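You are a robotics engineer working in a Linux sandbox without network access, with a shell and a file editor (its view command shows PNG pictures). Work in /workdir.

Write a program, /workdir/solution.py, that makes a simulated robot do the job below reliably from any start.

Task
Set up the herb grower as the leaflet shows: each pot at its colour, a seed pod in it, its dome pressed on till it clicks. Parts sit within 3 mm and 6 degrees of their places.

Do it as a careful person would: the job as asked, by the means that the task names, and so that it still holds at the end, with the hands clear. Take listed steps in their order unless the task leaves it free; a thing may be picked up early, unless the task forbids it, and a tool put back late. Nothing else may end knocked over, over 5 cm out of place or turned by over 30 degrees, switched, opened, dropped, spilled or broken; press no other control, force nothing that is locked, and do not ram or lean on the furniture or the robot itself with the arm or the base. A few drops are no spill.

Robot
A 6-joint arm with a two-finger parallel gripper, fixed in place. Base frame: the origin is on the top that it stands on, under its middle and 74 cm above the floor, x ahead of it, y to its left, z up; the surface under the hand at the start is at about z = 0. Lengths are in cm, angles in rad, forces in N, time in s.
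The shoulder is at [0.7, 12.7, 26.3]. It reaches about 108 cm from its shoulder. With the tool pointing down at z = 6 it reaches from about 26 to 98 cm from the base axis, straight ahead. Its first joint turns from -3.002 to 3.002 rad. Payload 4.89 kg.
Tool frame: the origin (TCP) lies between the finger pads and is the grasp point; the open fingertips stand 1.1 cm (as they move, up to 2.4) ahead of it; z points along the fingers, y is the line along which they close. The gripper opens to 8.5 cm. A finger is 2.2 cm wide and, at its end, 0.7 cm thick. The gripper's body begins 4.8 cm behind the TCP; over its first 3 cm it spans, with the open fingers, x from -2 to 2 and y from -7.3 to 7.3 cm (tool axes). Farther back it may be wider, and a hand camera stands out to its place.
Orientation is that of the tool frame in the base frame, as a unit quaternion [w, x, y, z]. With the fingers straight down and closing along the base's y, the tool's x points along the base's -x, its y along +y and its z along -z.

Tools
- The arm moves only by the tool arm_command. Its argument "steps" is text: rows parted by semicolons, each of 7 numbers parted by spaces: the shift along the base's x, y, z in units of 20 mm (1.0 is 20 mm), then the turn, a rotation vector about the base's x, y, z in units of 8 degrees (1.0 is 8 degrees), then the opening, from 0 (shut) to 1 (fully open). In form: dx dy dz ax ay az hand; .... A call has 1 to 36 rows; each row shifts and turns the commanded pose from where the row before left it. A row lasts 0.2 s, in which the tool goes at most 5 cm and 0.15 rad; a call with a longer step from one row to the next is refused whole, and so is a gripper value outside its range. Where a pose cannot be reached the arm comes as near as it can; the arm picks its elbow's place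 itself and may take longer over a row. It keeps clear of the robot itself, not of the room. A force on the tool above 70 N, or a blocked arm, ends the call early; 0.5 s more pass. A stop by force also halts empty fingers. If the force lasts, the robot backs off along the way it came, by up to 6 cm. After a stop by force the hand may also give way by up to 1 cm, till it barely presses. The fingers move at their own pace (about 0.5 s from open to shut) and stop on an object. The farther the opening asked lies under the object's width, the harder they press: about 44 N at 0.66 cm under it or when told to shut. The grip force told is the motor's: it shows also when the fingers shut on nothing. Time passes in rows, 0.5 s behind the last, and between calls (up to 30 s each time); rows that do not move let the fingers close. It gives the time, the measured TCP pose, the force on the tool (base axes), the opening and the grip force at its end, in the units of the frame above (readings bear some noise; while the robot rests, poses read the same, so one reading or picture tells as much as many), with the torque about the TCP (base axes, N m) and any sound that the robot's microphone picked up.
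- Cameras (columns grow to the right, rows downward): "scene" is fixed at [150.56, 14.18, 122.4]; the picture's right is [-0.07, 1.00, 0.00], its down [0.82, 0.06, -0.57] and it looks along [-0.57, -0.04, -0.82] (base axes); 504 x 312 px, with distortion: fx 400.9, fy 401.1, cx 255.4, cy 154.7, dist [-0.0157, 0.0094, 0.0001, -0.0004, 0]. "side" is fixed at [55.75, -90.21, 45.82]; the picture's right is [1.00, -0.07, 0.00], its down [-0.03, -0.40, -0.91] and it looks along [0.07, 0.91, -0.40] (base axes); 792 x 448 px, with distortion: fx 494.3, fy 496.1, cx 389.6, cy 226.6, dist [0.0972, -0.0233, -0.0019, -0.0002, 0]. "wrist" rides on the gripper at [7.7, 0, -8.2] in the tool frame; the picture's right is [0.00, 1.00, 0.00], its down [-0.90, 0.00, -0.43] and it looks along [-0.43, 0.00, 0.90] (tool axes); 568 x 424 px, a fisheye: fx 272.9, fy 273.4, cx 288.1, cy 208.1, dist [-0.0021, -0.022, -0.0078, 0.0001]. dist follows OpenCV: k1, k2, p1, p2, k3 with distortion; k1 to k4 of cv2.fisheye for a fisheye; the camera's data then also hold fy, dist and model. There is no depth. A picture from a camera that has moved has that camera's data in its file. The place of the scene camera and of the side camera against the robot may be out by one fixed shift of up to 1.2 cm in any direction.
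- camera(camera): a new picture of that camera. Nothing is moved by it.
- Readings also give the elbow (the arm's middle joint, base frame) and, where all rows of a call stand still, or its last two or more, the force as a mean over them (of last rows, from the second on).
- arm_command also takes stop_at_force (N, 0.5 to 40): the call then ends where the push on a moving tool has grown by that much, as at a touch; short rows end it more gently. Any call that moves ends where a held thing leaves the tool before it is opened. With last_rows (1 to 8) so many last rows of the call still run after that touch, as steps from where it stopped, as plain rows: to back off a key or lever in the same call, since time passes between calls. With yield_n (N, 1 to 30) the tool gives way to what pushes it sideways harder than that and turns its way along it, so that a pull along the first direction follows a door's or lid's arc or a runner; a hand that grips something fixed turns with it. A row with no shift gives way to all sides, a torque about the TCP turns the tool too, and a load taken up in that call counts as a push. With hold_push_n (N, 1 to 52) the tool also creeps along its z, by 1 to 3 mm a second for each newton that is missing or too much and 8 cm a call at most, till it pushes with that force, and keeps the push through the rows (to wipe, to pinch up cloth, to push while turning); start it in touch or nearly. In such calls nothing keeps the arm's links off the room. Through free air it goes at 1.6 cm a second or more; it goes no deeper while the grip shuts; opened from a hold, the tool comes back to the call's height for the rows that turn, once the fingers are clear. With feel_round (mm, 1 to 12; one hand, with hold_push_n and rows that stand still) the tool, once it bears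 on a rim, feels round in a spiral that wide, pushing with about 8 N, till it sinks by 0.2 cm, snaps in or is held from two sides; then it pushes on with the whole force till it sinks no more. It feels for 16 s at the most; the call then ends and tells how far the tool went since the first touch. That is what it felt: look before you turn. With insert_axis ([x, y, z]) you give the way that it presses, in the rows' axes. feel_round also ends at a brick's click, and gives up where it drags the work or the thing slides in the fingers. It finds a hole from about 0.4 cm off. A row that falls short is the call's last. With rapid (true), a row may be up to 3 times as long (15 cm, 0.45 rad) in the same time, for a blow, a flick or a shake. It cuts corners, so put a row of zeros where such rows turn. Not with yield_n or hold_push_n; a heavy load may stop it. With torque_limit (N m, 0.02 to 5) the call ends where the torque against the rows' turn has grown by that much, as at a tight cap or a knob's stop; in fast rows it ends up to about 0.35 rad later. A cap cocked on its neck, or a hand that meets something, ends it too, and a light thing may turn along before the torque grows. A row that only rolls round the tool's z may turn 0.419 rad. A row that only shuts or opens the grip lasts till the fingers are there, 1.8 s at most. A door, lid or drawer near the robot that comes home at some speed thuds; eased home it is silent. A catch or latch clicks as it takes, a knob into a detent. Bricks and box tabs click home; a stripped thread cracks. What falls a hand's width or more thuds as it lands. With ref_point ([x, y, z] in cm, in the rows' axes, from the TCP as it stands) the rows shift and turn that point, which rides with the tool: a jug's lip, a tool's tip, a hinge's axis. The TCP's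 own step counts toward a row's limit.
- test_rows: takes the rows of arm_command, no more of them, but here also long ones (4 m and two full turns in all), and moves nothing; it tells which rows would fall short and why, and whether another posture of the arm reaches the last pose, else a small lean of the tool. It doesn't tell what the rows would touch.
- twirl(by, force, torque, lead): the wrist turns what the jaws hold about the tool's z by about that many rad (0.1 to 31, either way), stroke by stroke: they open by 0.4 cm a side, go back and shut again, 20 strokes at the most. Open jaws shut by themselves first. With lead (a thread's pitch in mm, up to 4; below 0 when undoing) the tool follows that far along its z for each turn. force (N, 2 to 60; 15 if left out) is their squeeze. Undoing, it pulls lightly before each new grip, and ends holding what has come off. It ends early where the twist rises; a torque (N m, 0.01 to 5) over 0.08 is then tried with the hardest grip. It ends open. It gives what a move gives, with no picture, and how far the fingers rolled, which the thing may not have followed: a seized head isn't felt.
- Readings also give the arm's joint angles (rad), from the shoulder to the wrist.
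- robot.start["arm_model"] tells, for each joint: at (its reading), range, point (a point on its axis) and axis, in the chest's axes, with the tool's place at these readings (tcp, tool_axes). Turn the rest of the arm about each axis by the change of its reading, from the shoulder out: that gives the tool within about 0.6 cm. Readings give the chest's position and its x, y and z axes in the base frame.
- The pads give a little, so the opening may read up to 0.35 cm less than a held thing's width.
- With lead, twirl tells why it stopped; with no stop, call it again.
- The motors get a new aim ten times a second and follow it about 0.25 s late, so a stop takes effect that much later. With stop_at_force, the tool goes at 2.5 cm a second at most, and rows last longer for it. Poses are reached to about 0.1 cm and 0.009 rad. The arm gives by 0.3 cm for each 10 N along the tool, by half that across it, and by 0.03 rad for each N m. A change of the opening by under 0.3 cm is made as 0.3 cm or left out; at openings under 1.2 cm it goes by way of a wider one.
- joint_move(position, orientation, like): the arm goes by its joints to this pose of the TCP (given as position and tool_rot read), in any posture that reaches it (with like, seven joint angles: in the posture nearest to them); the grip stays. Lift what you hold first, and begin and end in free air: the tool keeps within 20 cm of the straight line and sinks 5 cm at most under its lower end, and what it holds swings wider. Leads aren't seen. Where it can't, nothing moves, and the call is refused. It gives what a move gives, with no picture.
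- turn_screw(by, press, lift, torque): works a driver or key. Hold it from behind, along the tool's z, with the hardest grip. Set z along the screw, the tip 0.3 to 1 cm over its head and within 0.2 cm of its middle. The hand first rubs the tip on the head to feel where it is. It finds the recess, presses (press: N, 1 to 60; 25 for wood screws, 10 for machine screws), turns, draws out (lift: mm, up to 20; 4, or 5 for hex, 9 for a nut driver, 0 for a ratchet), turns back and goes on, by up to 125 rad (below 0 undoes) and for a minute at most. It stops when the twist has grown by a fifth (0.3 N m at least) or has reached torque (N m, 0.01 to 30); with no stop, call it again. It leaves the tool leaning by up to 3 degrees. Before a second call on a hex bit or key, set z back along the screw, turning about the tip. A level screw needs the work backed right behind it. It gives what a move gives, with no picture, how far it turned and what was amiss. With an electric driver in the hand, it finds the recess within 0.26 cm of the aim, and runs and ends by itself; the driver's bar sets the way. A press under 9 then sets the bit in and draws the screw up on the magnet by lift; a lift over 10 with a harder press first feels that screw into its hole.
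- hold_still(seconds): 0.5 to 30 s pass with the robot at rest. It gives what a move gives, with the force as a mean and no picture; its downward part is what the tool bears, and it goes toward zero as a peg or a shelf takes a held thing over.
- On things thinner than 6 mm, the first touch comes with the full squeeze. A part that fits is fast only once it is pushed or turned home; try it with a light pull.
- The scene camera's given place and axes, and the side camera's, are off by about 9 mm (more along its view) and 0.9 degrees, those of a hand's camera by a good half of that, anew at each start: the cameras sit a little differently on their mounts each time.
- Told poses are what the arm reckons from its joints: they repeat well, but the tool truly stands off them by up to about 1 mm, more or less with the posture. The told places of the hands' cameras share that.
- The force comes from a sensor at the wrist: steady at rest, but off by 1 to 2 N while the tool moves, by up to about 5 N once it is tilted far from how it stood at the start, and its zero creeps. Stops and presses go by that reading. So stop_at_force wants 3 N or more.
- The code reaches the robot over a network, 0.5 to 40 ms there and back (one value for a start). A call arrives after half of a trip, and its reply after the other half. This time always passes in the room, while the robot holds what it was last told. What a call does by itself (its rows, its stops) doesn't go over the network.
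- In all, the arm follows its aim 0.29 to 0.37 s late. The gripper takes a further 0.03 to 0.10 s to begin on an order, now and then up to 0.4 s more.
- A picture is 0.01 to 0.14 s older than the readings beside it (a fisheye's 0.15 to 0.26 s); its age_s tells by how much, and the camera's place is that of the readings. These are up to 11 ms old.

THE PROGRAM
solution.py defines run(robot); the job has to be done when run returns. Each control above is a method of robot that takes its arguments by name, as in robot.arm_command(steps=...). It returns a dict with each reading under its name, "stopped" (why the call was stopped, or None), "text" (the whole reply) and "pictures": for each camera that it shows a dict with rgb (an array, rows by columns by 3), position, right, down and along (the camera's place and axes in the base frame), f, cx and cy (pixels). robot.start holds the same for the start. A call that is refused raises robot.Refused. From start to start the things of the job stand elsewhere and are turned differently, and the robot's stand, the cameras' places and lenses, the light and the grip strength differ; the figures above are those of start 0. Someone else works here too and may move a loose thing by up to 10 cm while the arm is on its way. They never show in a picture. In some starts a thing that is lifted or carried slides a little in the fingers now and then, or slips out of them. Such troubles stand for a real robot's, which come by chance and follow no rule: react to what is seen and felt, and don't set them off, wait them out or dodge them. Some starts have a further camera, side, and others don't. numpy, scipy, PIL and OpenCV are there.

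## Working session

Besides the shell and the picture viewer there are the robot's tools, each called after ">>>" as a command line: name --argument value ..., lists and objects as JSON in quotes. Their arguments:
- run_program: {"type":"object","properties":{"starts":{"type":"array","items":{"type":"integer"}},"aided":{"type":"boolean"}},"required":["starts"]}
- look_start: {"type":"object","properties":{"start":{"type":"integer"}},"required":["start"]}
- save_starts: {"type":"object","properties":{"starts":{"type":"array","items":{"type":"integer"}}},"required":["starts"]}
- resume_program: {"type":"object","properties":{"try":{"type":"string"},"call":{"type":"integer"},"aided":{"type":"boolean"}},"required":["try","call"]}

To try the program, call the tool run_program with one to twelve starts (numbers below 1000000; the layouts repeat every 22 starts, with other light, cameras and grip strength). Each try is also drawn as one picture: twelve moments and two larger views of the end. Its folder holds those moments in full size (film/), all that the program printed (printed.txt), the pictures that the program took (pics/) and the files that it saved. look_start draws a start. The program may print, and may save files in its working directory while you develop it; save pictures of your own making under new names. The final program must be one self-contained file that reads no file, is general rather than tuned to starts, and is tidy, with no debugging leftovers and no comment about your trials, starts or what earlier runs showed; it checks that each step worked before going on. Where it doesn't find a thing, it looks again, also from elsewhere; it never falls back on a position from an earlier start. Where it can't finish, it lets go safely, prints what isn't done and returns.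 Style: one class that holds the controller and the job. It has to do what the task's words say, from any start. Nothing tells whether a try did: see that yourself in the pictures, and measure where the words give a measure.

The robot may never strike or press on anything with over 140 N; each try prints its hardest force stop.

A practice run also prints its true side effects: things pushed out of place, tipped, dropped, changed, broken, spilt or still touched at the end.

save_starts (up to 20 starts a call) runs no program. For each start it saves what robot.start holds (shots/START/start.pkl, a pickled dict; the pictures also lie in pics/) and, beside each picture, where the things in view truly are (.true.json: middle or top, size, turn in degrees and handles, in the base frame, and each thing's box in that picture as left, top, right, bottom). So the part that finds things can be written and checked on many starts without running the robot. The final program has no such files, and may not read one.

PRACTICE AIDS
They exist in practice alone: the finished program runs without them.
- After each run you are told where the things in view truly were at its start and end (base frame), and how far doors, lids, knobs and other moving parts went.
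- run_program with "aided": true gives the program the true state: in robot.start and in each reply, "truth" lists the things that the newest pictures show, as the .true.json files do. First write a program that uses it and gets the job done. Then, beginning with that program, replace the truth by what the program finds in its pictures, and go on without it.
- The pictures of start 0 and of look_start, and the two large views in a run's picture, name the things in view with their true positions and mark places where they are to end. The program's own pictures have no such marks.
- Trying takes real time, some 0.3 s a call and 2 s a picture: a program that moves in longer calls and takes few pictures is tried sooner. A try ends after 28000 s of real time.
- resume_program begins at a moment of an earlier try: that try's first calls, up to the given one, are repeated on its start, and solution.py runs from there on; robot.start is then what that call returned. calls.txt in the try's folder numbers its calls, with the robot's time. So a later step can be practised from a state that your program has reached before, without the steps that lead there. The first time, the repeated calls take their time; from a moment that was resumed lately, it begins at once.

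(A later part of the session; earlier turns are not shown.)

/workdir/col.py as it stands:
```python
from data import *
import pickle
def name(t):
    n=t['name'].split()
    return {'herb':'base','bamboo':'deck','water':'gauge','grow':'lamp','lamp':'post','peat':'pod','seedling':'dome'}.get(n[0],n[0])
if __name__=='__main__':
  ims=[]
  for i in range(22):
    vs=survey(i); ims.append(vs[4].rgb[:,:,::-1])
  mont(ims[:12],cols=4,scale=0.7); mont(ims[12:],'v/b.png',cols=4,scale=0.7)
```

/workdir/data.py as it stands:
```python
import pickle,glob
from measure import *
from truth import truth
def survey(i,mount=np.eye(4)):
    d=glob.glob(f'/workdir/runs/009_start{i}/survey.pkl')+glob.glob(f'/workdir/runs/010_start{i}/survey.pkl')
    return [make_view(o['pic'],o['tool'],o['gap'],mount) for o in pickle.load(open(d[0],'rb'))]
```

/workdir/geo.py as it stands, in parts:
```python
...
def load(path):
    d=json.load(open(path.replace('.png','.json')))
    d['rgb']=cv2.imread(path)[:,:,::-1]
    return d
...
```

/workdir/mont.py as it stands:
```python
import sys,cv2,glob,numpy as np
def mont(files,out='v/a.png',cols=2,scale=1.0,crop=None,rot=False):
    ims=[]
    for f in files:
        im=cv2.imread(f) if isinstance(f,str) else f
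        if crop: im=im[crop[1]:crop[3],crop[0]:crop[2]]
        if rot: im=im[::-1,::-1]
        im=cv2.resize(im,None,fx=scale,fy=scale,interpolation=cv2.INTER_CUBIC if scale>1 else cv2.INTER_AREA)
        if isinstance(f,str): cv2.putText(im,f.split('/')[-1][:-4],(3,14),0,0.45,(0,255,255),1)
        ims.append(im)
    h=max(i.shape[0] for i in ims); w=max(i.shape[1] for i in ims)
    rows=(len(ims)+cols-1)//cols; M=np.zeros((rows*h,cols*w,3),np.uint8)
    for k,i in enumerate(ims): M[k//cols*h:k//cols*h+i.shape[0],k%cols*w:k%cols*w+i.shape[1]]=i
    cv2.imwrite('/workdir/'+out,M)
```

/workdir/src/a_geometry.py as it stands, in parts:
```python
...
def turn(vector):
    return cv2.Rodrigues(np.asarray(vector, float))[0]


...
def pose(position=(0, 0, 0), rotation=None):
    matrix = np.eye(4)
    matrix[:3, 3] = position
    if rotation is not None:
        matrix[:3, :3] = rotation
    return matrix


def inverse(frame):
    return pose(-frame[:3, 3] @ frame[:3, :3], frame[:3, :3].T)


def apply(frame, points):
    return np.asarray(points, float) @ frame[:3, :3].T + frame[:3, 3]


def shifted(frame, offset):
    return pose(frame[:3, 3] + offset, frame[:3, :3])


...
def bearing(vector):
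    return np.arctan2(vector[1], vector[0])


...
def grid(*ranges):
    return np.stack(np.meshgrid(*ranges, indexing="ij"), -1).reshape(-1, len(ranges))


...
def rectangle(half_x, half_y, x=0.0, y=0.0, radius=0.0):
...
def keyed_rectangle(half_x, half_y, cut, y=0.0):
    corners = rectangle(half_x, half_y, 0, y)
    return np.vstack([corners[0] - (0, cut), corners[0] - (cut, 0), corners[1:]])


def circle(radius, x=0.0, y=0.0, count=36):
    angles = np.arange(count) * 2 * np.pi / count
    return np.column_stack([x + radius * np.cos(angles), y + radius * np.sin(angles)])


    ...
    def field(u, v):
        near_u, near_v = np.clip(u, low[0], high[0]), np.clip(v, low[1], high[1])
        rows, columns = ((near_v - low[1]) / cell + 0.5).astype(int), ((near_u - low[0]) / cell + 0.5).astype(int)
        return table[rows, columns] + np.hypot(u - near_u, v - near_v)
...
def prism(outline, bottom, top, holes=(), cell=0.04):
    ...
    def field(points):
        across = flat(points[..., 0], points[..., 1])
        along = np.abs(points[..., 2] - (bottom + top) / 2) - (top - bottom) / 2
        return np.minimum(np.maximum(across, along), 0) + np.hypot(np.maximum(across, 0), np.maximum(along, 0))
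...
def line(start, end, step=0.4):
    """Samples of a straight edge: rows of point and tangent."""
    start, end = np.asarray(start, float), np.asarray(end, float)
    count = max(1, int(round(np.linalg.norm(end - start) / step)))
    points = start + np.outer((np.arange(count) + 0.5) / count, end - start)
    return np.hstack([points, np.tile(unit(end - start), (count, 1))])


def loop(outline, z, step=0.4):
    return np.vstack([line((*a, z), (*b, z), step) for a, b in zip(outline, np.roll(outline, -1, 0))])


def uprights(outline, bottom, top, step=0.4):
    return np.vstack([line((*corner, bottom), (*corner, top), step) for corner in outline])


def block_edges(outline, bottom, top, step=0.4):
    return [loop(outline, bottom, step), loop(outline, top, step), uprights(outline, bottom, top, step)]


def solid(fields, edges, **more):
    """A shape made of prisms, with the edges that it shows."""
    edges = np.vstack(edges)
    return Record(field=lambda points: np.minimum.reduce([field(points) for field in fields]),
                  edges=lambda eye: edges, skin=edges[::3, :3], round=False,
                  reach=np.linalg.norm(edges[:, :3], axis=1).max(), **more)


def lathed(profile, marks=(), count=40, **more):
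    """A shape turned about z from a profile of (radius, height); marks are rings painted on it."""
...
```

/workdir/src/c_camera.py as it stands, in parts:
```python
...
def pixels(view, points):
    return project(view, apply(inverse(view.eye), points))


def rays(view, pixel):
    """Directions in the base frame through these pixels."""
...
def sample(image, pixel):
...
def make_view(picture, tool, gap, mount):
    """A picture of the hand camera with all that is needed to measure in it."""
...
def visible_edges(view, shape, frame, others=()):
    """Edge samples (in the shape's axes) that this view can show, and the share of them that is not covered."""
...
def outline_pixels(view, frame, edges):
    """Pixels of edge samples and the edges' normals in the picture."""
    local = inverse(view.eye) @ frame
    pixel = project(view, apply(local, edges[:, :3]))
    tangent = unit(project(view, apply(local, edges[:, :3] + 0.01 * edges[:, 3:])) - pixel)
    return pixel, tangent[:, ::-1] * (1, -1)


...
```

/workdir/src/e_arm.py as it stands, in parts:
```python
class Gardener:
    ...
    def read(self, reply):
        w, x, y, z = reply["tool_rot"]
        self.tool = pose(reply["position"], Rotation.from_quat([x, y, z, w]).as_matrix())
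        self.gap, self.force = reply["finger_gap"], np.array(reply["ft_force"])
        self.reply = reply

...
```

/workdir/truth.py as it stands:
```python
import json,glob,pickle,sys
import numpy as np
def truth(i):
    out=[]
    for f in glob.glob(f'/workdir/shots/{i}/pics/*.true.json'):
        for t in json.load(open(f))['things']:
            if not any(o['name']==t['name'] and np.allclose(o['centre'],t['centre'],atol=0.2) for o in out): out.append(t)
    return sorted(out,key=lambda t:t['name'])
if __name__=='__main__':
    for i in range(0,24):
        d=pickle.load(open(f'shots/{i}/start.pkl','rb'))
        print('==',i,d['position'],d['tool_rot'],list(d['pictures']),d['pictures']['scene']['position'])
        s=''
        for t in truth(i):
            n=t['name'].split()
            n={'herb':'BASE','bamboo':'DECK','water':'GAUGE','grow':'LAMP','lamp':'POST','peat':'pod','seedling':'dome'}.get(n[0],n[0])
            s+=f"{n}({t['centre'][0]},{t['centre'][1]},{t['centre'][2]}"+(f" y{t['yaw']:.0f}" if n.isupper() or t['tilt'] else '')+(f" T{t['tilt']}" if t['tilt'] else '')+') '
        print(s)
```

View /workdir/v/a.png

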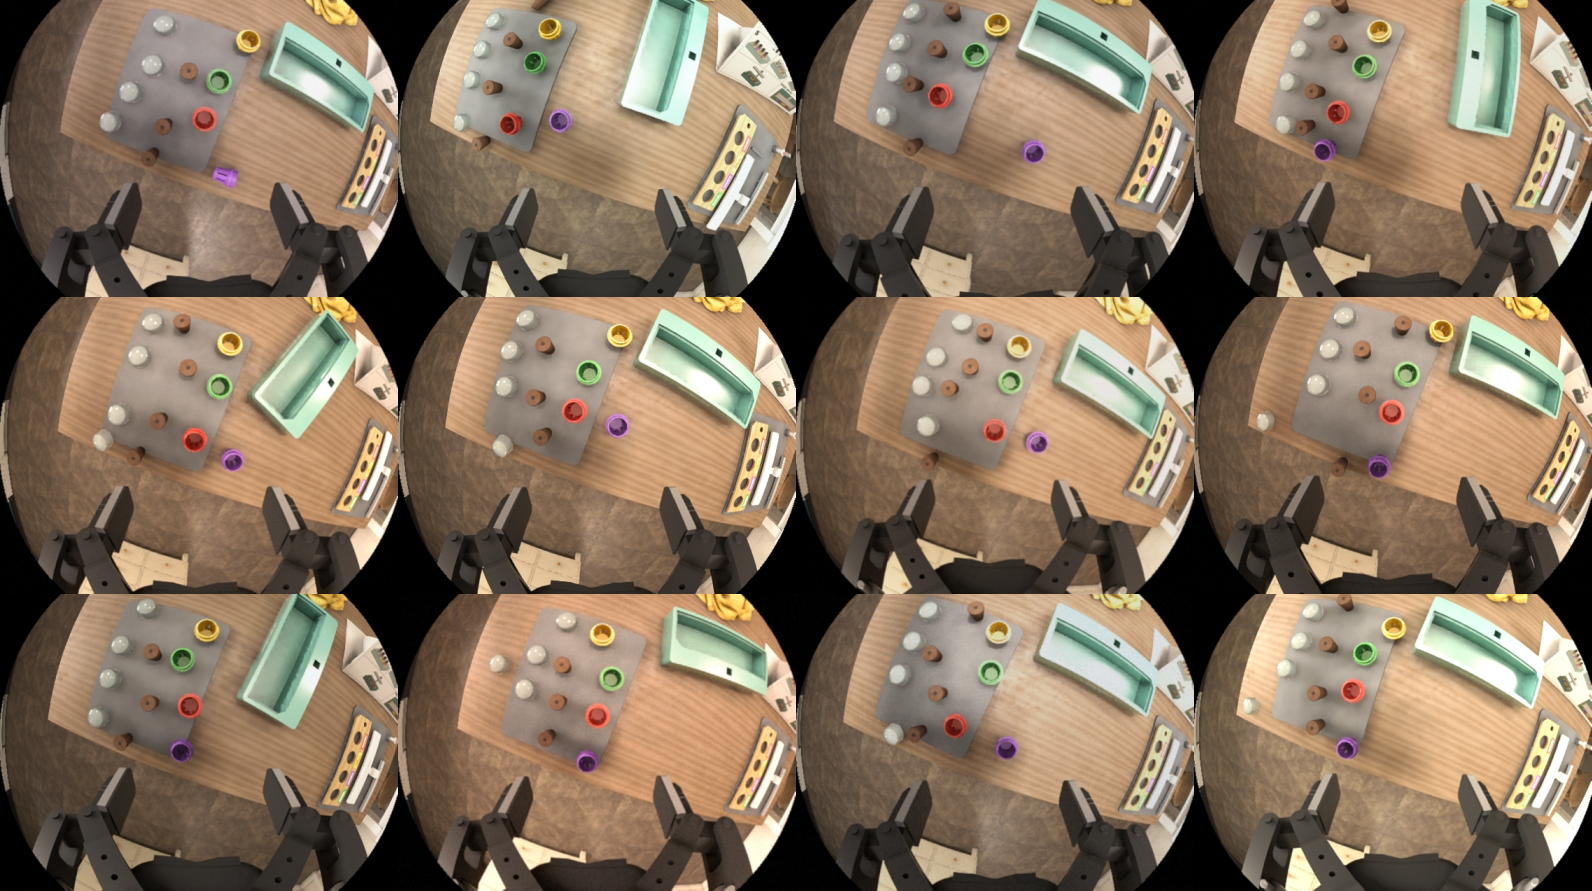

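```bash
cd /workdir && cat > col2.py <<'E'
from col import *
def feat(c):
    c=np.log(np.asarray(c,float)+8); return np.stack([c[...,0]-c[...,1],c[...,2]-c[...,1],c.mean(-1)],-1)
R={}
for i in range(22):
    vs=survey(i)[:11]; T=truth(i)
    g=grid(np.arange(25,80,1.),np.arange(-25,25,1.),[0.])
    allc=[]; per=[]
    for v in vs:
        px=pixels(v,g); ok=sample(v.free,px)>.99; c=feat(sample(v.smooth,px)[ok]); allc.append(c); per.append(np.median(c,0))
    ref=np.median(np.vstack(allc),0); print(i,ref.round(2),np.std(per,0).round(2))
    for t in T:
        n=name(t); c=np.array(t['centre']); R0=turn(Z*np.radians(t['yaw']))
        if n=='base': p=apply(pose(c,R0),grid(np.arange(-13,13,1.),[-5,-3,0,3.5,5.5],[3.5]))
        elif n=='deck': p=apply(pose(c,R0),grid(np.arange(-13,13,1.),[3.5],[.4]))
        elif n=='lamp': p=apply(pose(c,R0),grid(np.arange(-11,11,1.),[-2.2],[-.4]))
        elif n=='post': p=apply(pose(c,R0),grid([0],np.arange(-9,9,1.),[.4]))
        elif n=='gauge': p=c+grid([0],[0],np.arange(-2,1,.5))
        else: p=c+grid(*[[-.7,0,.7]]*3)
        for v in vs:
            px=pixels(v,p); ok=(sample(v.free,px)>.99)
            if ok.mean()>.9 and np.linalg.norm(v.eye[:3,3]-c)<58: R.setdefault(n,[]).append(np.median(feat(sample(v.smooth,px)[ok]),0)-ref)
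        if n=='dome':
            for v in vs:
                px=pixels(v,np.c_[circle(3.8,*c[:2]),np.full(36,.8)])
                if (sample(v.free,px)>.99).all(): R.setdefault('bydome',[]).append(np.median(feat(sample(v.smooth,px)),0)-ref)
    R.setdefault('table',[]).extend(np.vstack(allc)[::50]-ref)
for n,x in R.items(): print(n,len(x),[np.percentile(np.array(x)[:,k],[3,25,50,75,97]).round(2).tolist() for k in range(3)])
E
python3 col2.py
```

```text
0 [ 0.21 -0.19  5.04] [0.   0.01 0.05]
1 [ 0.15 -0.22  5.05] [0.01 0.01 0.05]
2 [ 0.19 -0.22  5.04] [0.01 0.01 0.04]
3 [ 0.21 -0.25  5.11] [0.01 0.01 0.08]
4 [ 0.24 -0.26  4.94] [0.01 0.01 0.06]
5 [ 0.23 -0.26  5.06] [0.01 0.01 0.07]
6 [ 0.22 -0.25  5.12] [0.01 0.01 0.1 ]
7 [ 0.24 -0.27  5.07] [0.   0.01 0.06]
8 [ 0.22 -0.26  4.89] [0.01 0.01 0.05]
9 [ 0.28 -0.28  5.02] [0.   0.01 0.07]
10 [ 0.18 -0.21  5.11] [0.01 0.01 0.09]
11 [ 0.2  -0.27  5.12] [0.   0.01 0.07]
12 [ 0.2  -0.23  5.23] [0.01 0.01 0.05]
13 [ 0.19 -0.22  5.16] [0.01 0.01 0.09]
14 [ 0.25 -0.24  5.02] [0.01 0.01 0.07]
15 [ 0.2  -0.28  5.12] [0.01 0.01 0.05]
16 [ 0.23 -0.29  5.13] [0.02 0.01 0.07]
17 [ 0.18 -0.21  5.01] [0.01 0.01 0.1 ]
18 [ 0.24 -0.25  4.94] [0.   0.01 0.04]
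19 [ 0.19 -0.28  5.04] [0.   0.01 0.04]
20 [ 0.23 -0.24  5.01] [0.01 0.01 0.06]
21 [ 0.23 -0.3   4.94] [0.   0.01 0.08]
deck 89 [[-0.18, -0.09, -0.04, -0.01, 0.03], [-0.18, -0.13, -0.09, -0.05, 0.01], [-0.1, 0.07, 0.2, 0.27, 0.35]]
green 160 [[-0.78, -0.72, -0.68, -0.61, -0.31], [-0.51, -0.43, -0.39, -0.33, -0.04], [-1.07, -0.73, -0.54, -0.4, 0.03]]
lamp 56 [[-0.24, -0.21, -0.2, -0.18, -0.14], [0.15, 0.17, 0.2, 0.23, 0.28], [0.28, 0.37, 0.44, 0.49, 0.61]]
base 101 [[-0.47, -0.43, -0.41, -0.34, -0.26], [0.09, 0.11, 0.11, 0.12, 0.18], [-0.01, 0.07, 0.14, 0.25, 0.42]]
pod 459 [[0.03, 0.09, 0.1, 0.12, 0.14], [-0.08, -0.05, -0.04, -0.03, 0.02], [-0.99, -0.69, -0.44, -0.25, -0.1]]
purple 121 [[0.08, 0.24, 0.28, 0.3, 0.33], [0.5, 0.73, 0.78, 0.81, 0.85], [-1.07, -0.52, -0.29, -0.16, 0.09]]
red 116 [[0.37, 0.62, 0.72, 0.8, 0.88], [-0.01, 0.02, 0.04, 0.08, 0.12], [-1.0, -0.67, -0.52, -0.39, -0.17]]
dome 319 [[-0.2, -0.19, -0.19, -0.18, -0.17], [0.14, 0.16, 0.16, 0.17, 0.18], [0.04, 0.26, 0.3, 0.35, 0.42]]
bydome 374 [[-0.16, -0.15, -0.14, -0.13, 0.01], [-0.01, 0.16, 0.17, 0.18, 0.19], [-0.23, -0.02, 0.05, 0.12, 0.19]]
gauge 54 [[-0.16, -0.13, -0.11, -0.09, -0.05], [0.09, 0.14, 0.15, 0.16, 0.18], [-0.26, 0.05, 0.19, 0.26, 0.45]]
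yellow 163 [[-0.12, -0.02, 0.04, 0.09, 0.16], [-1.08, -0.75, -0.62, -0.47, -0.23], [-0.99, -0.51, -0.28, -0.08, 0.17]]
table 9063 [[-0.55, -0.15, -0.0, 0.02, 0.06], [-0.4, -0.03, 0.0, 0.11, 0.19], [-0.62, -0.12, 0.01, 0.1, 0.37]]
post 36 [[-0.16, -0.13, -0.11, -0.11, -0.06], [0.08, 0.13, 0.14, 0.15, 0.18], [-0.19, 0.03, 0.16, 0.26, 0.37]]
```

```bash
cd /workdir && cat > ortho.py <<'E'
from col import *
def ortho(vs,z,x0,x1,y0,y1,s=8):
    xs=np.arange(x0,x1,1/s); ys=np.arange(y0,y1,1/s); g=grid(xs,ys,[z]); ims=[]
    for v in vs:
        px=pixels(v,g); im=sample(v.rgb[:,:,::-1].copy(),px)*(sample(v.free,px)>.99)[:,None]
        im=im.reshape(len(xs),len(ys),3).astype(np.uint8).copy()
        for x in range(x0,x1,5):
            for y in range(y0,y1,5): cv2.circle(im,((y-y0)*s,(x-x0)*s),2 if x%10==0 and y%10==0 else 1,(255,255,0),-1)
        ims.append(im)
    return ims
def tri(obs):
    A=np.zeros((3,3)); b=np.zeros(3)
    for v,p in obs:
        d=rays(v,np.array(p,float)); M=np.eye(3)-np.outer(d,d); A+=M; b+=M@v.eye[:3,3]
    return np.linalg.solve(A,b)
if __name__=='__main__':
    m=np.load('mount2.npy'); vs=survey(2,m)
    mont([vs[k].rgb[:,:,::-1] for k in (0,1,2,6,7,11)],cols=3)
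E
python3 ortho.py
```

```text
(no output)
```

View /workdir/v/a.png

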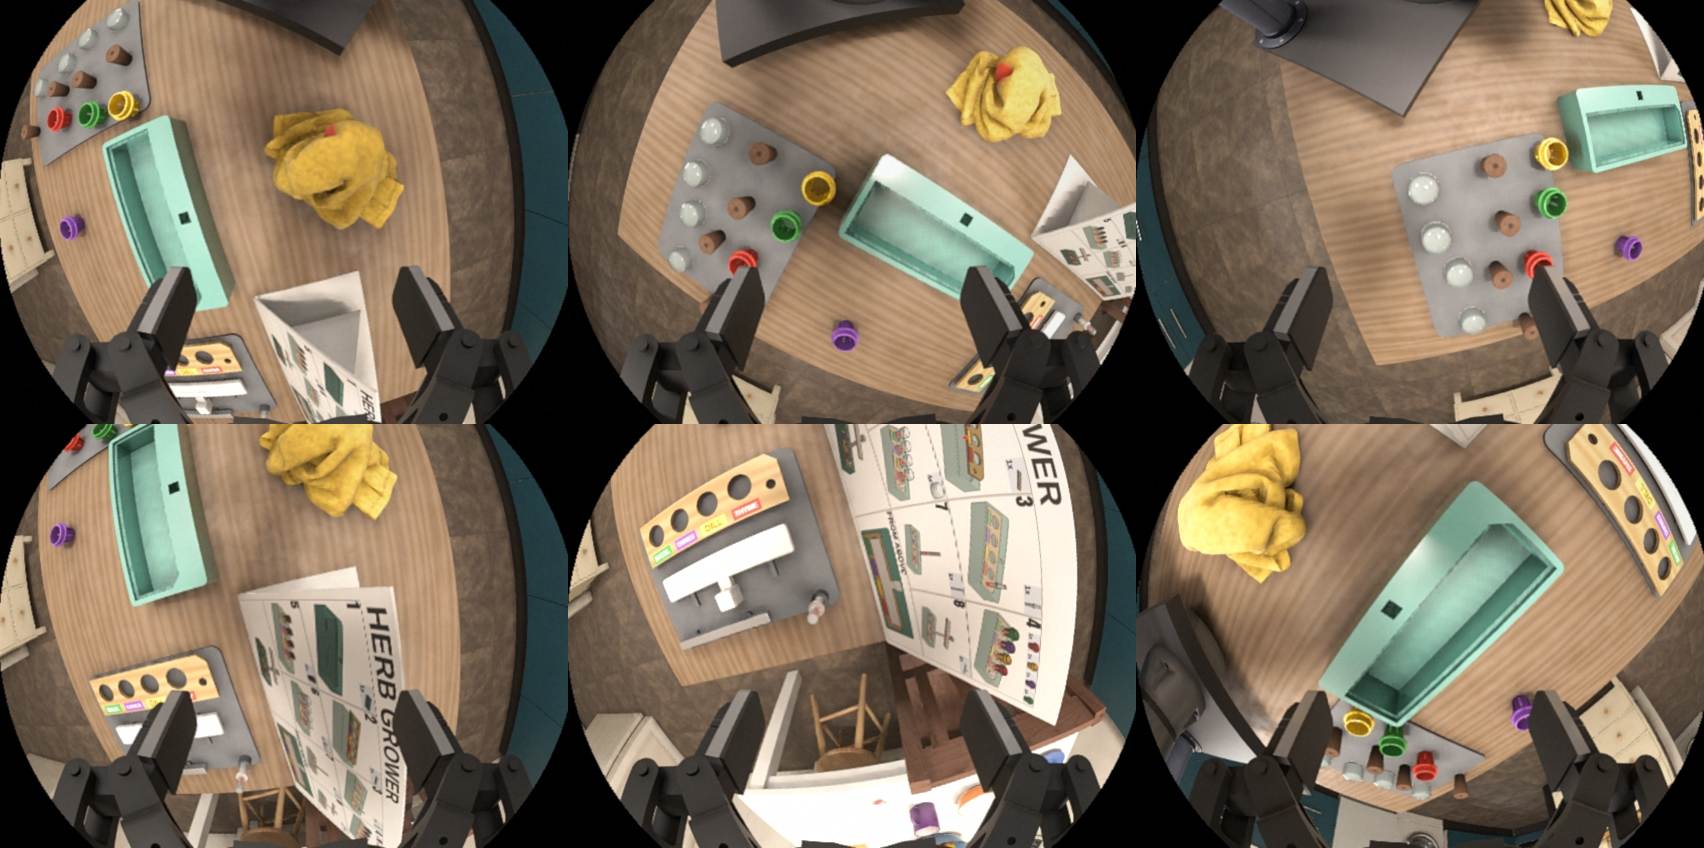

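```bash
cd /workdir && cat > t1.py <<'E'
from ortho import *
m=np.load('mount2.npy'); vs=survey(2,m)
def on(v,p,z):
    d=rays(v,np.array(p,float)); return v.eye[:3,3]+d*(z-v.eye[2,3])/d[2]
print('foot',tri([(vs[0],(255,298)),(vs[1],(465,236)),(vs[6],(240,170))]))
print('rear',tri([(vs[0],(360,272)),(vs[1],(504,156)),(vs[6],(356,144))]))
print('foot r',on(vs[7],(319,217),0))
for z in (24,26,27,28): print(z,'top l',on(vs[6],(393,163),z),'top r',on(vs[7],(488,301),z))
print('stand',tri([(vs[1],(154,60)),(vs[2],(267,110))]),on(vs[1],(160,66),0),on(vs[2],(267,115),0),on(vs[0],(341,54),0),on(vs[0],(343,48),3))
for z in (2,3,4): print(z,on(vs[2],(267,110),z),on(vs[1],(154,60),z),on(vs[2],(1205-1136,0),z))
ims=[]
for i in (0,5,8,9,14,17):
    ims+=ortho(survey(i)[1:3],0,-15,45,-45,30,5)
mont(ims,cols=4)
E
python3 t1.py
```

```text
foot [54.9625817  21.26010981  0.87210543]
rear [41.7708834  34.57135261  0.70040157]
foot r [84.71542958 51.04914164  0.        ]
24 top l [44.0904232  32.51281322 24.        ] top r [74.67520257 66.20900569 24.        ]
26 top l [44.38015147 31.7478235  26.        ] top r [73.98834424 62.65448731 26.        ]
27 top l [44.52501561 31.36532864 27.        ] top r [73.64491508 60.87722813 27.        ]
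28 top l [44.66987975 30.98283377 28.        ] top r [73.30148591 59.09996894 28.        ]
stand [ 15.08366745 -21.28499067  10.64927678] [ 11.11676027 -24.93857009   0.        ] [ 13.73761112 -20.79403563   0.        ] [11.81883771 12.85805596  0.        ] [12.01236663 12.68304092  3.        ]
2 [ 13.63199455 -20.3013854    2.        ] [ 10.45465816 -25.05690091   2.        ] [-52.27143166 -13.03570622   2.        ]
3 [ 13.78454254 -20.40360151   3.        ] [ 11.00649316 -24.63051641   3.        ] [-50.51091776 -13.31519633   3.        ]
4 [ 13.93709052 -20.50581762   4.        ] [ 11.55832815 -24.20413192   4.        ] [-48.75040386 -13.59468645   4.        ]
```

View /workdir/v/a.png

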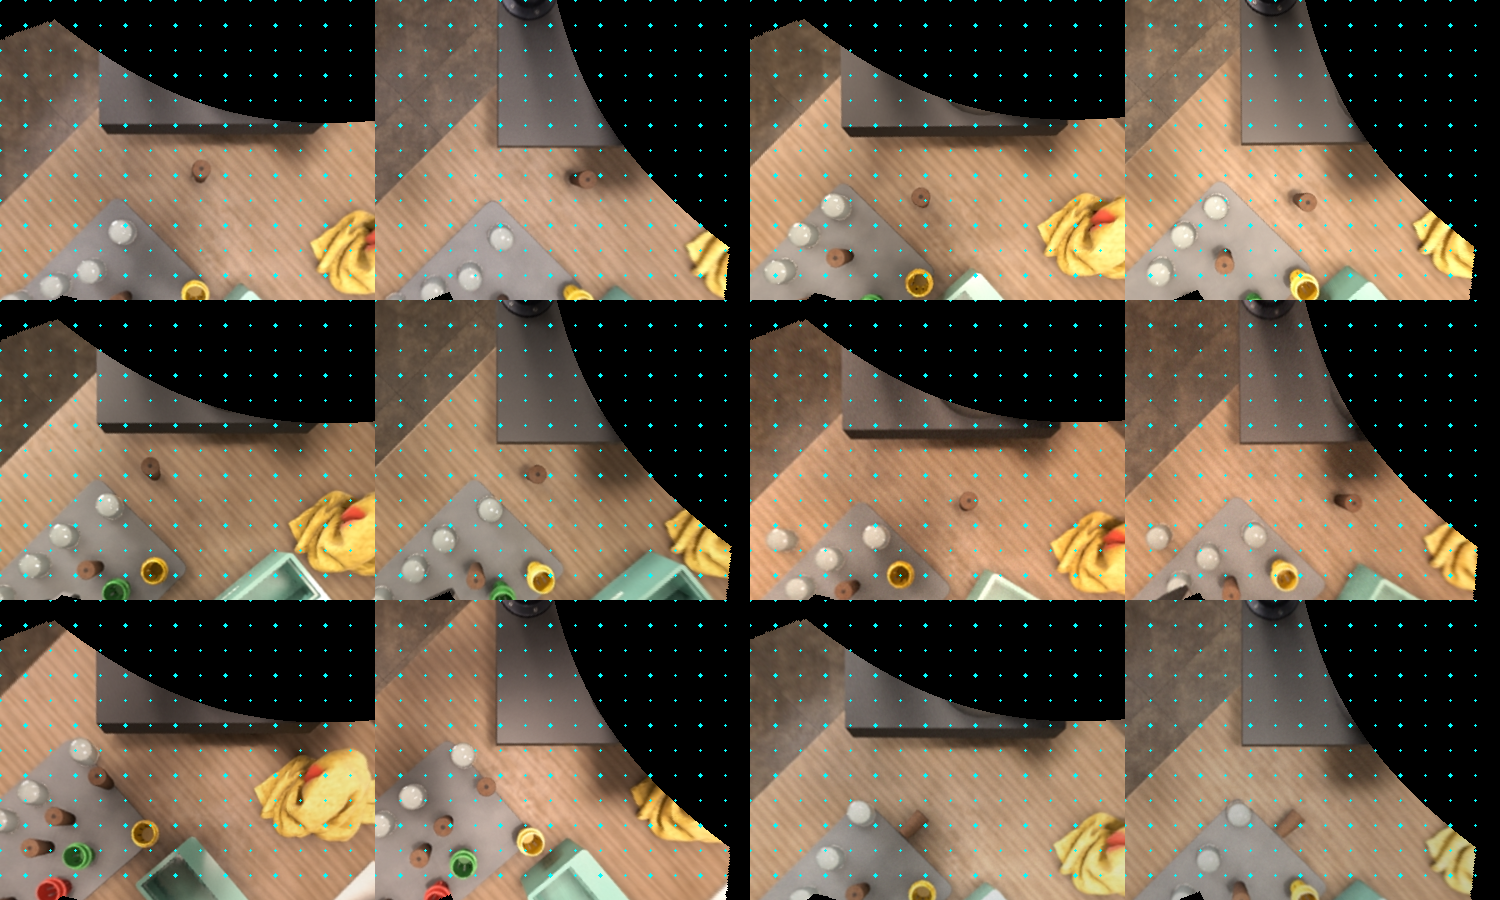

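```bash
cd /workdir
cat > src/b_parts.py <<'E'


# ---------------------------------------------------------------- the kit and what else stands on the table

DECK_HOLES = [(-10.5 + 6 * k, 0.8) for k in range(4)]
GAUGE_HOLE = (12.2, -0.8)
LABEL_ROW = -2.9
SOCKET = (0.0, 4.6)
LAMP_CAP = (0.0, 3.1)


def base_shape():
    wall, socket = rectangle(15, 6.5, radius=0.8), rectangle(0.83, 0.83, *SOCKET)
    recess, tank = keyed_rectangle(14.2, 4.2, 1.6, -1.5), rectangle(13.7, 3.7, 0, -1.5)
    return solid([prism(wall, 0, 1), prism(wall, 0, 6.2, [tank, socket]), prism(wall, 0, 7, [recess, socket])],
                 [loop(wall, 7), loop(wall, 0), loop(recess, 7), loop(recess, 6.2), loop(tank, 6.2), loop(tank, 1),
                  loop(socket, 7, 0.2)])


def deck_shape():
    board = keyed_rectangle(14.1, 4.1, 1.55)
    holes = [circle(2.0, *centre) for centre in DECK_HOLES] + [circle(0.75, *GAUGE_HOLE, count=16)]
    labels = [rectangle(2.4, 0.9, x, LABEL_ROW) for x, _ in DECK_HOLES]
    return solid([prism(board, 0, 0.8, holes)], [loop(board, 0)] + [loop(part, 0.8) for part in [board] + holes + labels])


def lamp_shape():
    bar, cap = rectangle(12.47, 2.17, 0, -2.2, 0.4), rectangle(1.38, 1.38, *LAMP_CAP)
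    neck = [line((side * 1.05, 0, 1.4), (side * 1.05, 1.6, 1.4)) for side in (-1, 1)]
    return solid([prism(bar, 0.25, 1.2), prism(bar * (0.98, 0.9) - (0, 0.22), 0, 1.4), prism(cap, 0, 3.6),
                  prism(rectangle(1.05, 2, 0, 1), 0.1, 1.4)],
                 [loop(bar, 1.2), loop(bar, 0.25)] + block_edges(cap, 0, 3.6, 0.2) + neck)


def post_shape():
    section = rectangle(0.8, 0.8)
    return solid([prism(section, 0, 20)], [loop(section, 0, 0.15), loop(section, 20, 0.15), uprights(section, 0, 20)])


def leaflet_shape():
    wedge = prism(np.array([(0, 0), (18.7, 0), (14.5, 27), (0, 0.5)]), -21, 21, cell=0.1)
    corners = np.array([(-21, 0, 0.5), (21, 0, 0.5), (21, 14.5, 27), (-21, 14.5, 27)])
    panel = [line(a, b, 0.8) for a, b in zip(corners, np.roll(corners, -1, 0))]
    return solid([lambda points: wedge(points[..., [1, 2, 0]])],
                 panel + [line((x, 0, 0.3), (x, 18.7, 0.3), 0.8) for x in (-21, 21)])


def resting(shape, tilt, level, period=2 * np.pi, floors=(0.4,)):
    """A way to lie on the table: it is looked for by its edges at this level above any of the floors."""
    rotation = turn(Y * np.radians(tilt))
    frame = pose(-Z * (shape.skin @ rotation[2]).min(), rotation)
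    return Record(shape=shape, pose=frame, level=level, period=period, floors=floors)


def kind(name, shape, tint, tolerance, rests, good=0.45):
    """Tint is the colour against the table's: logarithms of red and blue over green, and of the brightness."""
    return Record(name=name, shape=shape, tint=np.array(tint), tolerance=np.array(tolerance), rests=rests, good=good)


def pot_kind(colour, tint):
    shape = lathed([(0, 0), (1.517, 0), (1.965, 3.58), (2.45, 3.58), (2.45, 3.86), (2.03, 3.86), (2.03, 5.2), (0, 5.2)],
                   marks=[(1.78, 5.2)])
    return kind(colour + " pot", shape, tint, (0.2, 0.25, 0.9),
                [resting(shape, 0, 4.8, 0), resting(shape, 75.4, 2.2), resting(shape, 180, 5.2, 0)])


def kit():
    base, deck, lamp, post, leaflet = base_shape(), deck_shape(), lamp_shape(), post_shape(), leaflet_shape()
    pod = lathed([(0, 0), (1.165, 0), (1.66, 5.4), (0, 5.4)], marks=[(0.37, 5.4)])
    dome = lathed([(0, 0), (2.43, 0), (2.43, 0.2), (2.3, 0.3), (2.22, 2.25), (2.14, 2.77), (1.2, 3.16), (0, 3.4)])
    head = [(0.7, 4.95), (1.1, 4.95), (1.1, 5.47), (0.7, 5.47), (0.7, 9.2), (0, 9.2)]
    gauge = lathed([(0, 0), (0.7, 0)] + head, count=24)
    in_cup = lathed([(0, 0), (1.27, 0), (1.27, 1.9), (0.7, 1.9)] + head, count=24)
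    spacers = (1.6, 0.3)
    kinds = [kind("base", base, (-0.41, 0.11, 0.1), (0.14, 0.1, 0.6), [resting(base, 0, 7, floors=(0,))]),
             kind("deck", deck, (-0.04, -0.1, 0.2), (0.1, 0.1, 0.25), [resting(deck, 0, 0.8, floors=spacers)]),
             kind("lamp", lamp, (-0.2, 0.2, 0.5), (0.08, 0.1, 0.2), [resting(lamp, 0, 1.2, floors=spacers)]),
             kind("post", post, (-0.12, 0.14, 0.25), (0.08, 0.1, 0.2), [resting(post, 90, 1.4, np.pi, spacers)]),
             kind("leaflet", leaflet, (-0.15, 0.15, 0.3), (0.1, 0.1, 0.35), [resting(leaflet, 0, 0.4, floors=(0,))]),
             kind("gauge", gauge, (-0.11, 0.15, 0.2), (0.1, 0.1, 0.3),
                  [resting(in_cup, 0, 5.3, 0, (0.8,)), resting(gauge, 85.4, 1.0)]),
             kind("pod", pod, (0.1, -0.04, -0.5), (0.04, 0.08, 0.4),
                  [resting(pod, 0, 5.4, 0), resting(pod, 84.8, 1.5), resting(pod, 180, 5.4, 0)]),
             kind("dome", dome, (-0.19, 0.16, 0.32), (0.035, 0.06, 0.17), [resting(dome, 0, 1.2, 0)]),
             pot_kind("green", (-0.66, -0.39, -0.5)), pot_kind("purple", (0.28, 0.76, -0.3)),
             pot_kind("yellow", (0.04, -0.62, -0.3)), pot_kind("red", (0.7, 0.04, -0.5))]
    return {item.name: item for item in kinds}
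E
cat > src/d_finding.py <<'E'


# ---------------------------------------------------------------- finding things

CELL = 0.4
WORKSPACE = ((8, 120), (-70, 70))


def tints(colours):
    logs = np.log(np.asarray(colours, np.float32) + 8)
    return np.stack([logs[..., 0] - logs[..., 1], logs[..., 2] - logs[..., 1], logs.mean(-1)], -1)


def likeness(item, tint):
    return np.exp(-0.5 * np.sum(np.square((tint - item.tint) / item.tolerance), -1))


def table_tint(views):
    points = grid(np.arange(25, 80.0), np.arange(-25, 25.0), [0])
    seen = [(view, pixels(view, points)) for view in views]
    return np.median(np.vstack([tints(sample(view.smooth, at)[sample(view.free, at) > 0.99]) for view, at in seen]), 0)


def from_above(views, level, region):
    """The views laid over each other on a level plane: each one's weight and tints, and their mean edge directions."""
    xs, ys = (np.arange(*span, CELL) for span in region)
    points = grid(xs, ys, [level]).reshape(len(xs), len(ys), 3).astype(np.float32)
    layers, edges, total = [], 0, 1e-3
    for view in views:
        at, sight = pixels(view, points), view.eye[:3, 3] - points
        weight = (sample(view.free, at) > 0.99) * (sight[..., 2] / np.linalg.norm(sight, axis=-1)) ** 4
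        weight = weight * np.minimum(40 / np.linalg.norm(sight, axis=-1), 1.5) ** 2
        image = sample(view.smooth, at)
        along_x, along_y = (cv2.Scharr(image, cv2.CV_32F, k, 1 - k) / 32 for k in range(2))
        doubled = np.sum((along_x + 1j * along_y) ** 2, -1)
        edges, total = edges + weight * doubled / (np.abs(doubled) + 9.0 ** 2), total + weight
        layers.append((weight, tints(image)))
    total = np.maximum(total, 0.3)
    return Record(points=points, edges=edges / total, layers=[(weight / total, tint) for weight, tint in layers])


def stencils(rest, yaw):
    """What a resting thing looks like from above: its edge directions and its area, about its middle."""
    frame = pose(rotation=turn(Z * yaw)) @ rest.pose
    edges = rest.shape.edges(apply(inverse(frame), 60 * Z))
    points, tangents = apply(frame, edges[:, :3]), edges[:, 3:] @ frame[:3, :3].T
    keep = (np.abs(points[:, 2] - rest.level) < 1.5) & (np.abs(tangents[:, 2]) < 0.5)
    middle = points[:, :2].mean(0)
    half = int(np.abs(points[:, :2] - middle).max() / CELL) + 2
    lines = np.zeros((2 * half + 1,) * 2, complex)
    cells = np.round((points[keep, :2] - middle) / CELL).astype(int) + half
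    np.add.at(lines, tuple(cells.T), -(tangents[keep, 0] + 1j * tangents[keep, 1]) ** 2 / keep.sum())
    steps = np.arange(-half, half + 1) * CELL
    inside = rest.shape.field(apply(inverse(frame), grid(steps + middle[0], steps + middle[1], [0.5, rest.level - 0.3])))
    area = (inside.reshape(*lines.shape, 2).min(-1) < 0.05).astype(float)
    return shifted(frame, -np.append(middle, 0)), lines, area / area.sum()


def guesses(item, rest, views, table, region, taken, count):
    """The likeliest poses of a thing that rests in this way, away from the things already taken."""
    found = []
    for floor in rest.floors:
        plan = from_above(views, floor + rest.level, region)
        colour = sum(weight * likeness(item, tint - table) for weight, tint in plan.layers)
        for other in taken:
            covered = other.shape.field(apply(inverse(other.pose), plan.points * (1, 1, 0) + other.middle * Z)) < 0.5
            colour[covered], plan.edges[covered] = 0, 0
        maps = [np.float32(part) for part in (plan.edges.real, plan.edges.imag, colour)]
        best, frames = np.zeros(colour.shape), np.zeros(colour.shape + (4, 4))
        for yaw in np.linspace(0, rest.period, int(rest.period * rest.shape.reach / 1.1) + 1, endpoint=False):
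            frame, lines, area = stencils(rest, yaw)
            real, imaginary, paint = (cv2.filter2D(part, -1, stencil, borderType=cv2.BORDER_CONSTANT)
                                      for part, stencil in zip(maps, (lines.real, lines.imag, area)))
            merit = np.maximum(real + imaginary + 0.1, 0) * (paint + 0.05)
            better = merit > best
            best[better], frames[better] = merit[better], frame
        for cell in zip(*np.nonzero((best == cv2.dilate(best, np.ones((7, 7)))) & (best > 0.02))):
            found.append((best[cell], shifted(frames[cell], plan.points[cell] * (1, 1, 0) + floor * Z)))
    return sorted(found, key=lambda entry: -entry[0])[:count]
E
cat > lib.py <<'E'
import glob,json,sys,pickle,time
for f in sorted(glob.glob('/workdir/src/[a-d]_*.py')): exec(compile(open(f).read(),f,'exec'))
from mont import mont
from truth import truth
def survey(i,mount=np.eye(4)):
    d=glob.glob(f'/workdir/runs/009_start{i}/survey.pkl')+glob.glob(f'/workdir/runs/010_start{i}/survey.pkl')
    return [make_view(o['pic'],o['tool'],o['gap'],mount) for o in pickle.load(open(d[0],'rb'))]
def name(t):
    n=t['name'].split()
    return {'herb':'base','bamboo':'deck','water':'gauge','grow':'lamp','lamp':'post','peat':'pod','seedling':'dome'}.get(n[0],n[0]+' pot')
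def draw(view,items,scale=3,pad=12):
    im=cv2.resize(view.rgb[:,:,::-1],None,fx=scale,fy=scale,interpolation=cv2.INTER_CUBIC); allp=[]
    for shape,frame in items:
        e,_=visible_edges(view,shape,frame)
        if len(e)==0: continue
        px,_=outline_pixels(view,frame,e); allp.append(px)
        for u in (px+.5)*scale-.5: cv2.circle(im,(int(round(u[0])),int(round(u[1]))),1 if scale>1.5 else 0,(255,0,0),-1)
    if not allp or pad is None: return im
    a=np.vstack(allp); lo=np.maximum((a.min(0)-pad)*scale,0).astype(int); hi=((a.max(0)+pad)*scale).astype(int)
    return np.ascontiguousarray(im[lo[1]:hi[1],lo[0]:hi[0]])
E
cat > t2.py <<'E'
from lib import *
K=kit()
for i in map(int,sys.argv[1:]):
    vs=survey(i)[:10]; tb=table_tint(vs); T=truth(i)
    for n,item in K.items():
        for r in item.rests[:1]:
            t0=time.time(); g=guesses(item,r,vs,tb,WORKSPACE,[],6 if n in('pod','dome') else 3)
            print(n,f'{time.time()-t0:.1f}s',[(round(m,3),f[:3,3].round(1).tolist(),round(np.degrees(bearing(f[:3,1]))-90)) for m,f in g])
        print('    true',[(t['centre'],t['yaw']) for t in T if name(t)==n])
E
python3 t2.py 0 | sed 's/np.float64//g'
```

```text
base 1.5s [((0.633), [56.3, 9.0, 0.0], 46), ((0.149), [49.7, 15.4, 0.0], -135), ((0.09), [56.6, 21.1, 0.0], -225)]
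    true [([56.3, 8.7, 3.5], 45.0)]
deck 2.6s [((0.55), [86.6, 20.8, 1.6], -223), ((0.409), [87.0, 20.8, 0.3], -223), ((0.344), [82.2, 24.8, 1.6], -223)]
    true [([86.7, 20.3, 2.0], 138.0)]
lamp 3.2s [((0.727), [94.1, 28.9, 1.6], -43), ((0.633), [91.1, 25.9, 1.6], -223), ((0.572), [94.5, 29.3, 0.3], -43)]
    true [([94.5, 28.8, 3.4], -42.0)]
post 2.6s [((0.607), [110.9, 24.7, 2.4], -223), ((0.445), [112.0, 25.5, 1.1], -220), ((0.393), [75.1, 49.5, 2.4], 47)]
    true [([103.7, 31.4, 2.4], 48.0)]
leaflet 3.2s [((0.51), [75.9, 42.7, -0.3], 46), ((0.298), [83.3, 51.2, -0.3], 48), ((0.289), [61.0, 56.3, -0.3], -131)]
    true []
gauge 0.2s [((0.488), [62.4, 61.6, 0.8], 0), ((0.338), [59.6, 42.4, 0.8], 0), ((0.321), [94.0, 28.8, 0.8], 0)]
    true [([90.1, 43.9, 5.4], -132.0)]
pod 0.2s [((0.46), [44.0, -19.6, 0.4], 0), ((0.449), [20.4, -5.2, 0.4], 0), ((0.445), [51.6, -28.8, 0.4], 0), ((0.398), [56.4, -34.4, 0.4], 0), ((0.097), [90.4, 62.0, 0.4], 0), ((0.086), [87.6, 52.8, 0.4], 0)]
    true [([44.1, -20.0, 3.5], -52.0), ([56.2, -34.8, 3.5], 124.0), ([20.4, -5.6, 2.7], 6.0), ([51.6, -29.1, 3.5], 86.0)]
dome 0.2s [((0.44), [46.0, -40.8, 0.4], 0), ((0.432), [31.6, -20.4, 0.4], 0), ((0.398), [39.2, -26.4, 0.4], 0), ((0.387), [41.6, -33.6, 0.4], 0), ((0.224), [100.8, 20.8, 0.4], 0), ((0.17), [85.6, 34.4, 0.4], 0)]
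    true [([38.9, -26.3, 2.5], -47.0), ([45.3, -40.9, 2.5], -175.0), ([31.5, -20.4, 2.5], 51.0)]
green pot 0.2s [((0.473), [48.0, -15.2, 0.4], 0), ((0.057), [56.8, 3.2, 0.4], 0), ((0.046), [42.8, -6.4, 0.4], 0)]
    true [([48.1, -15.5, 3.4], -135.0)]
purple pot 0.2s [((0.243), [67.2, -21.6, 0.4], 0), ((0.052), [53.6, -21.2, 0.4], 0), ((0.043), [42.4, -6.0, 0.4], 0)]
    true [([67.8, -22.2, 2.1], 133.0)]
yellow pot 0.2s [((0.437), [42.8, -6.0, 0.4], 0), ((0.285), [38.8, 37.2, 0.4], 0), ((0.272), [34.8, 36.4, 0.4], 0)]
    true [([42.6, -6.6, 3.4], 10.0)]
red pot 0.2s [((0.499), [53.6, -20.8, 0.4], 0), ((0.043), [42.4, -6.0, 0.4], 0), ((0.04), [48.0, -15.2, 0.4], 0)]
    true [([53.7, -21.2, 3.4], -135.0)]
```

```bash
cd /workdir && ls src && wc -l src/*
```

```text
a_geometry.py
b_parts.py
c_camera.py
d_finding.py
e_arm.py
  177 src/a_geometry.py
   87 src/b_parts.py
  178 src/c_camera.py
   79 src/d_finding.py
  120 src/e_arm.py
  641 total
```

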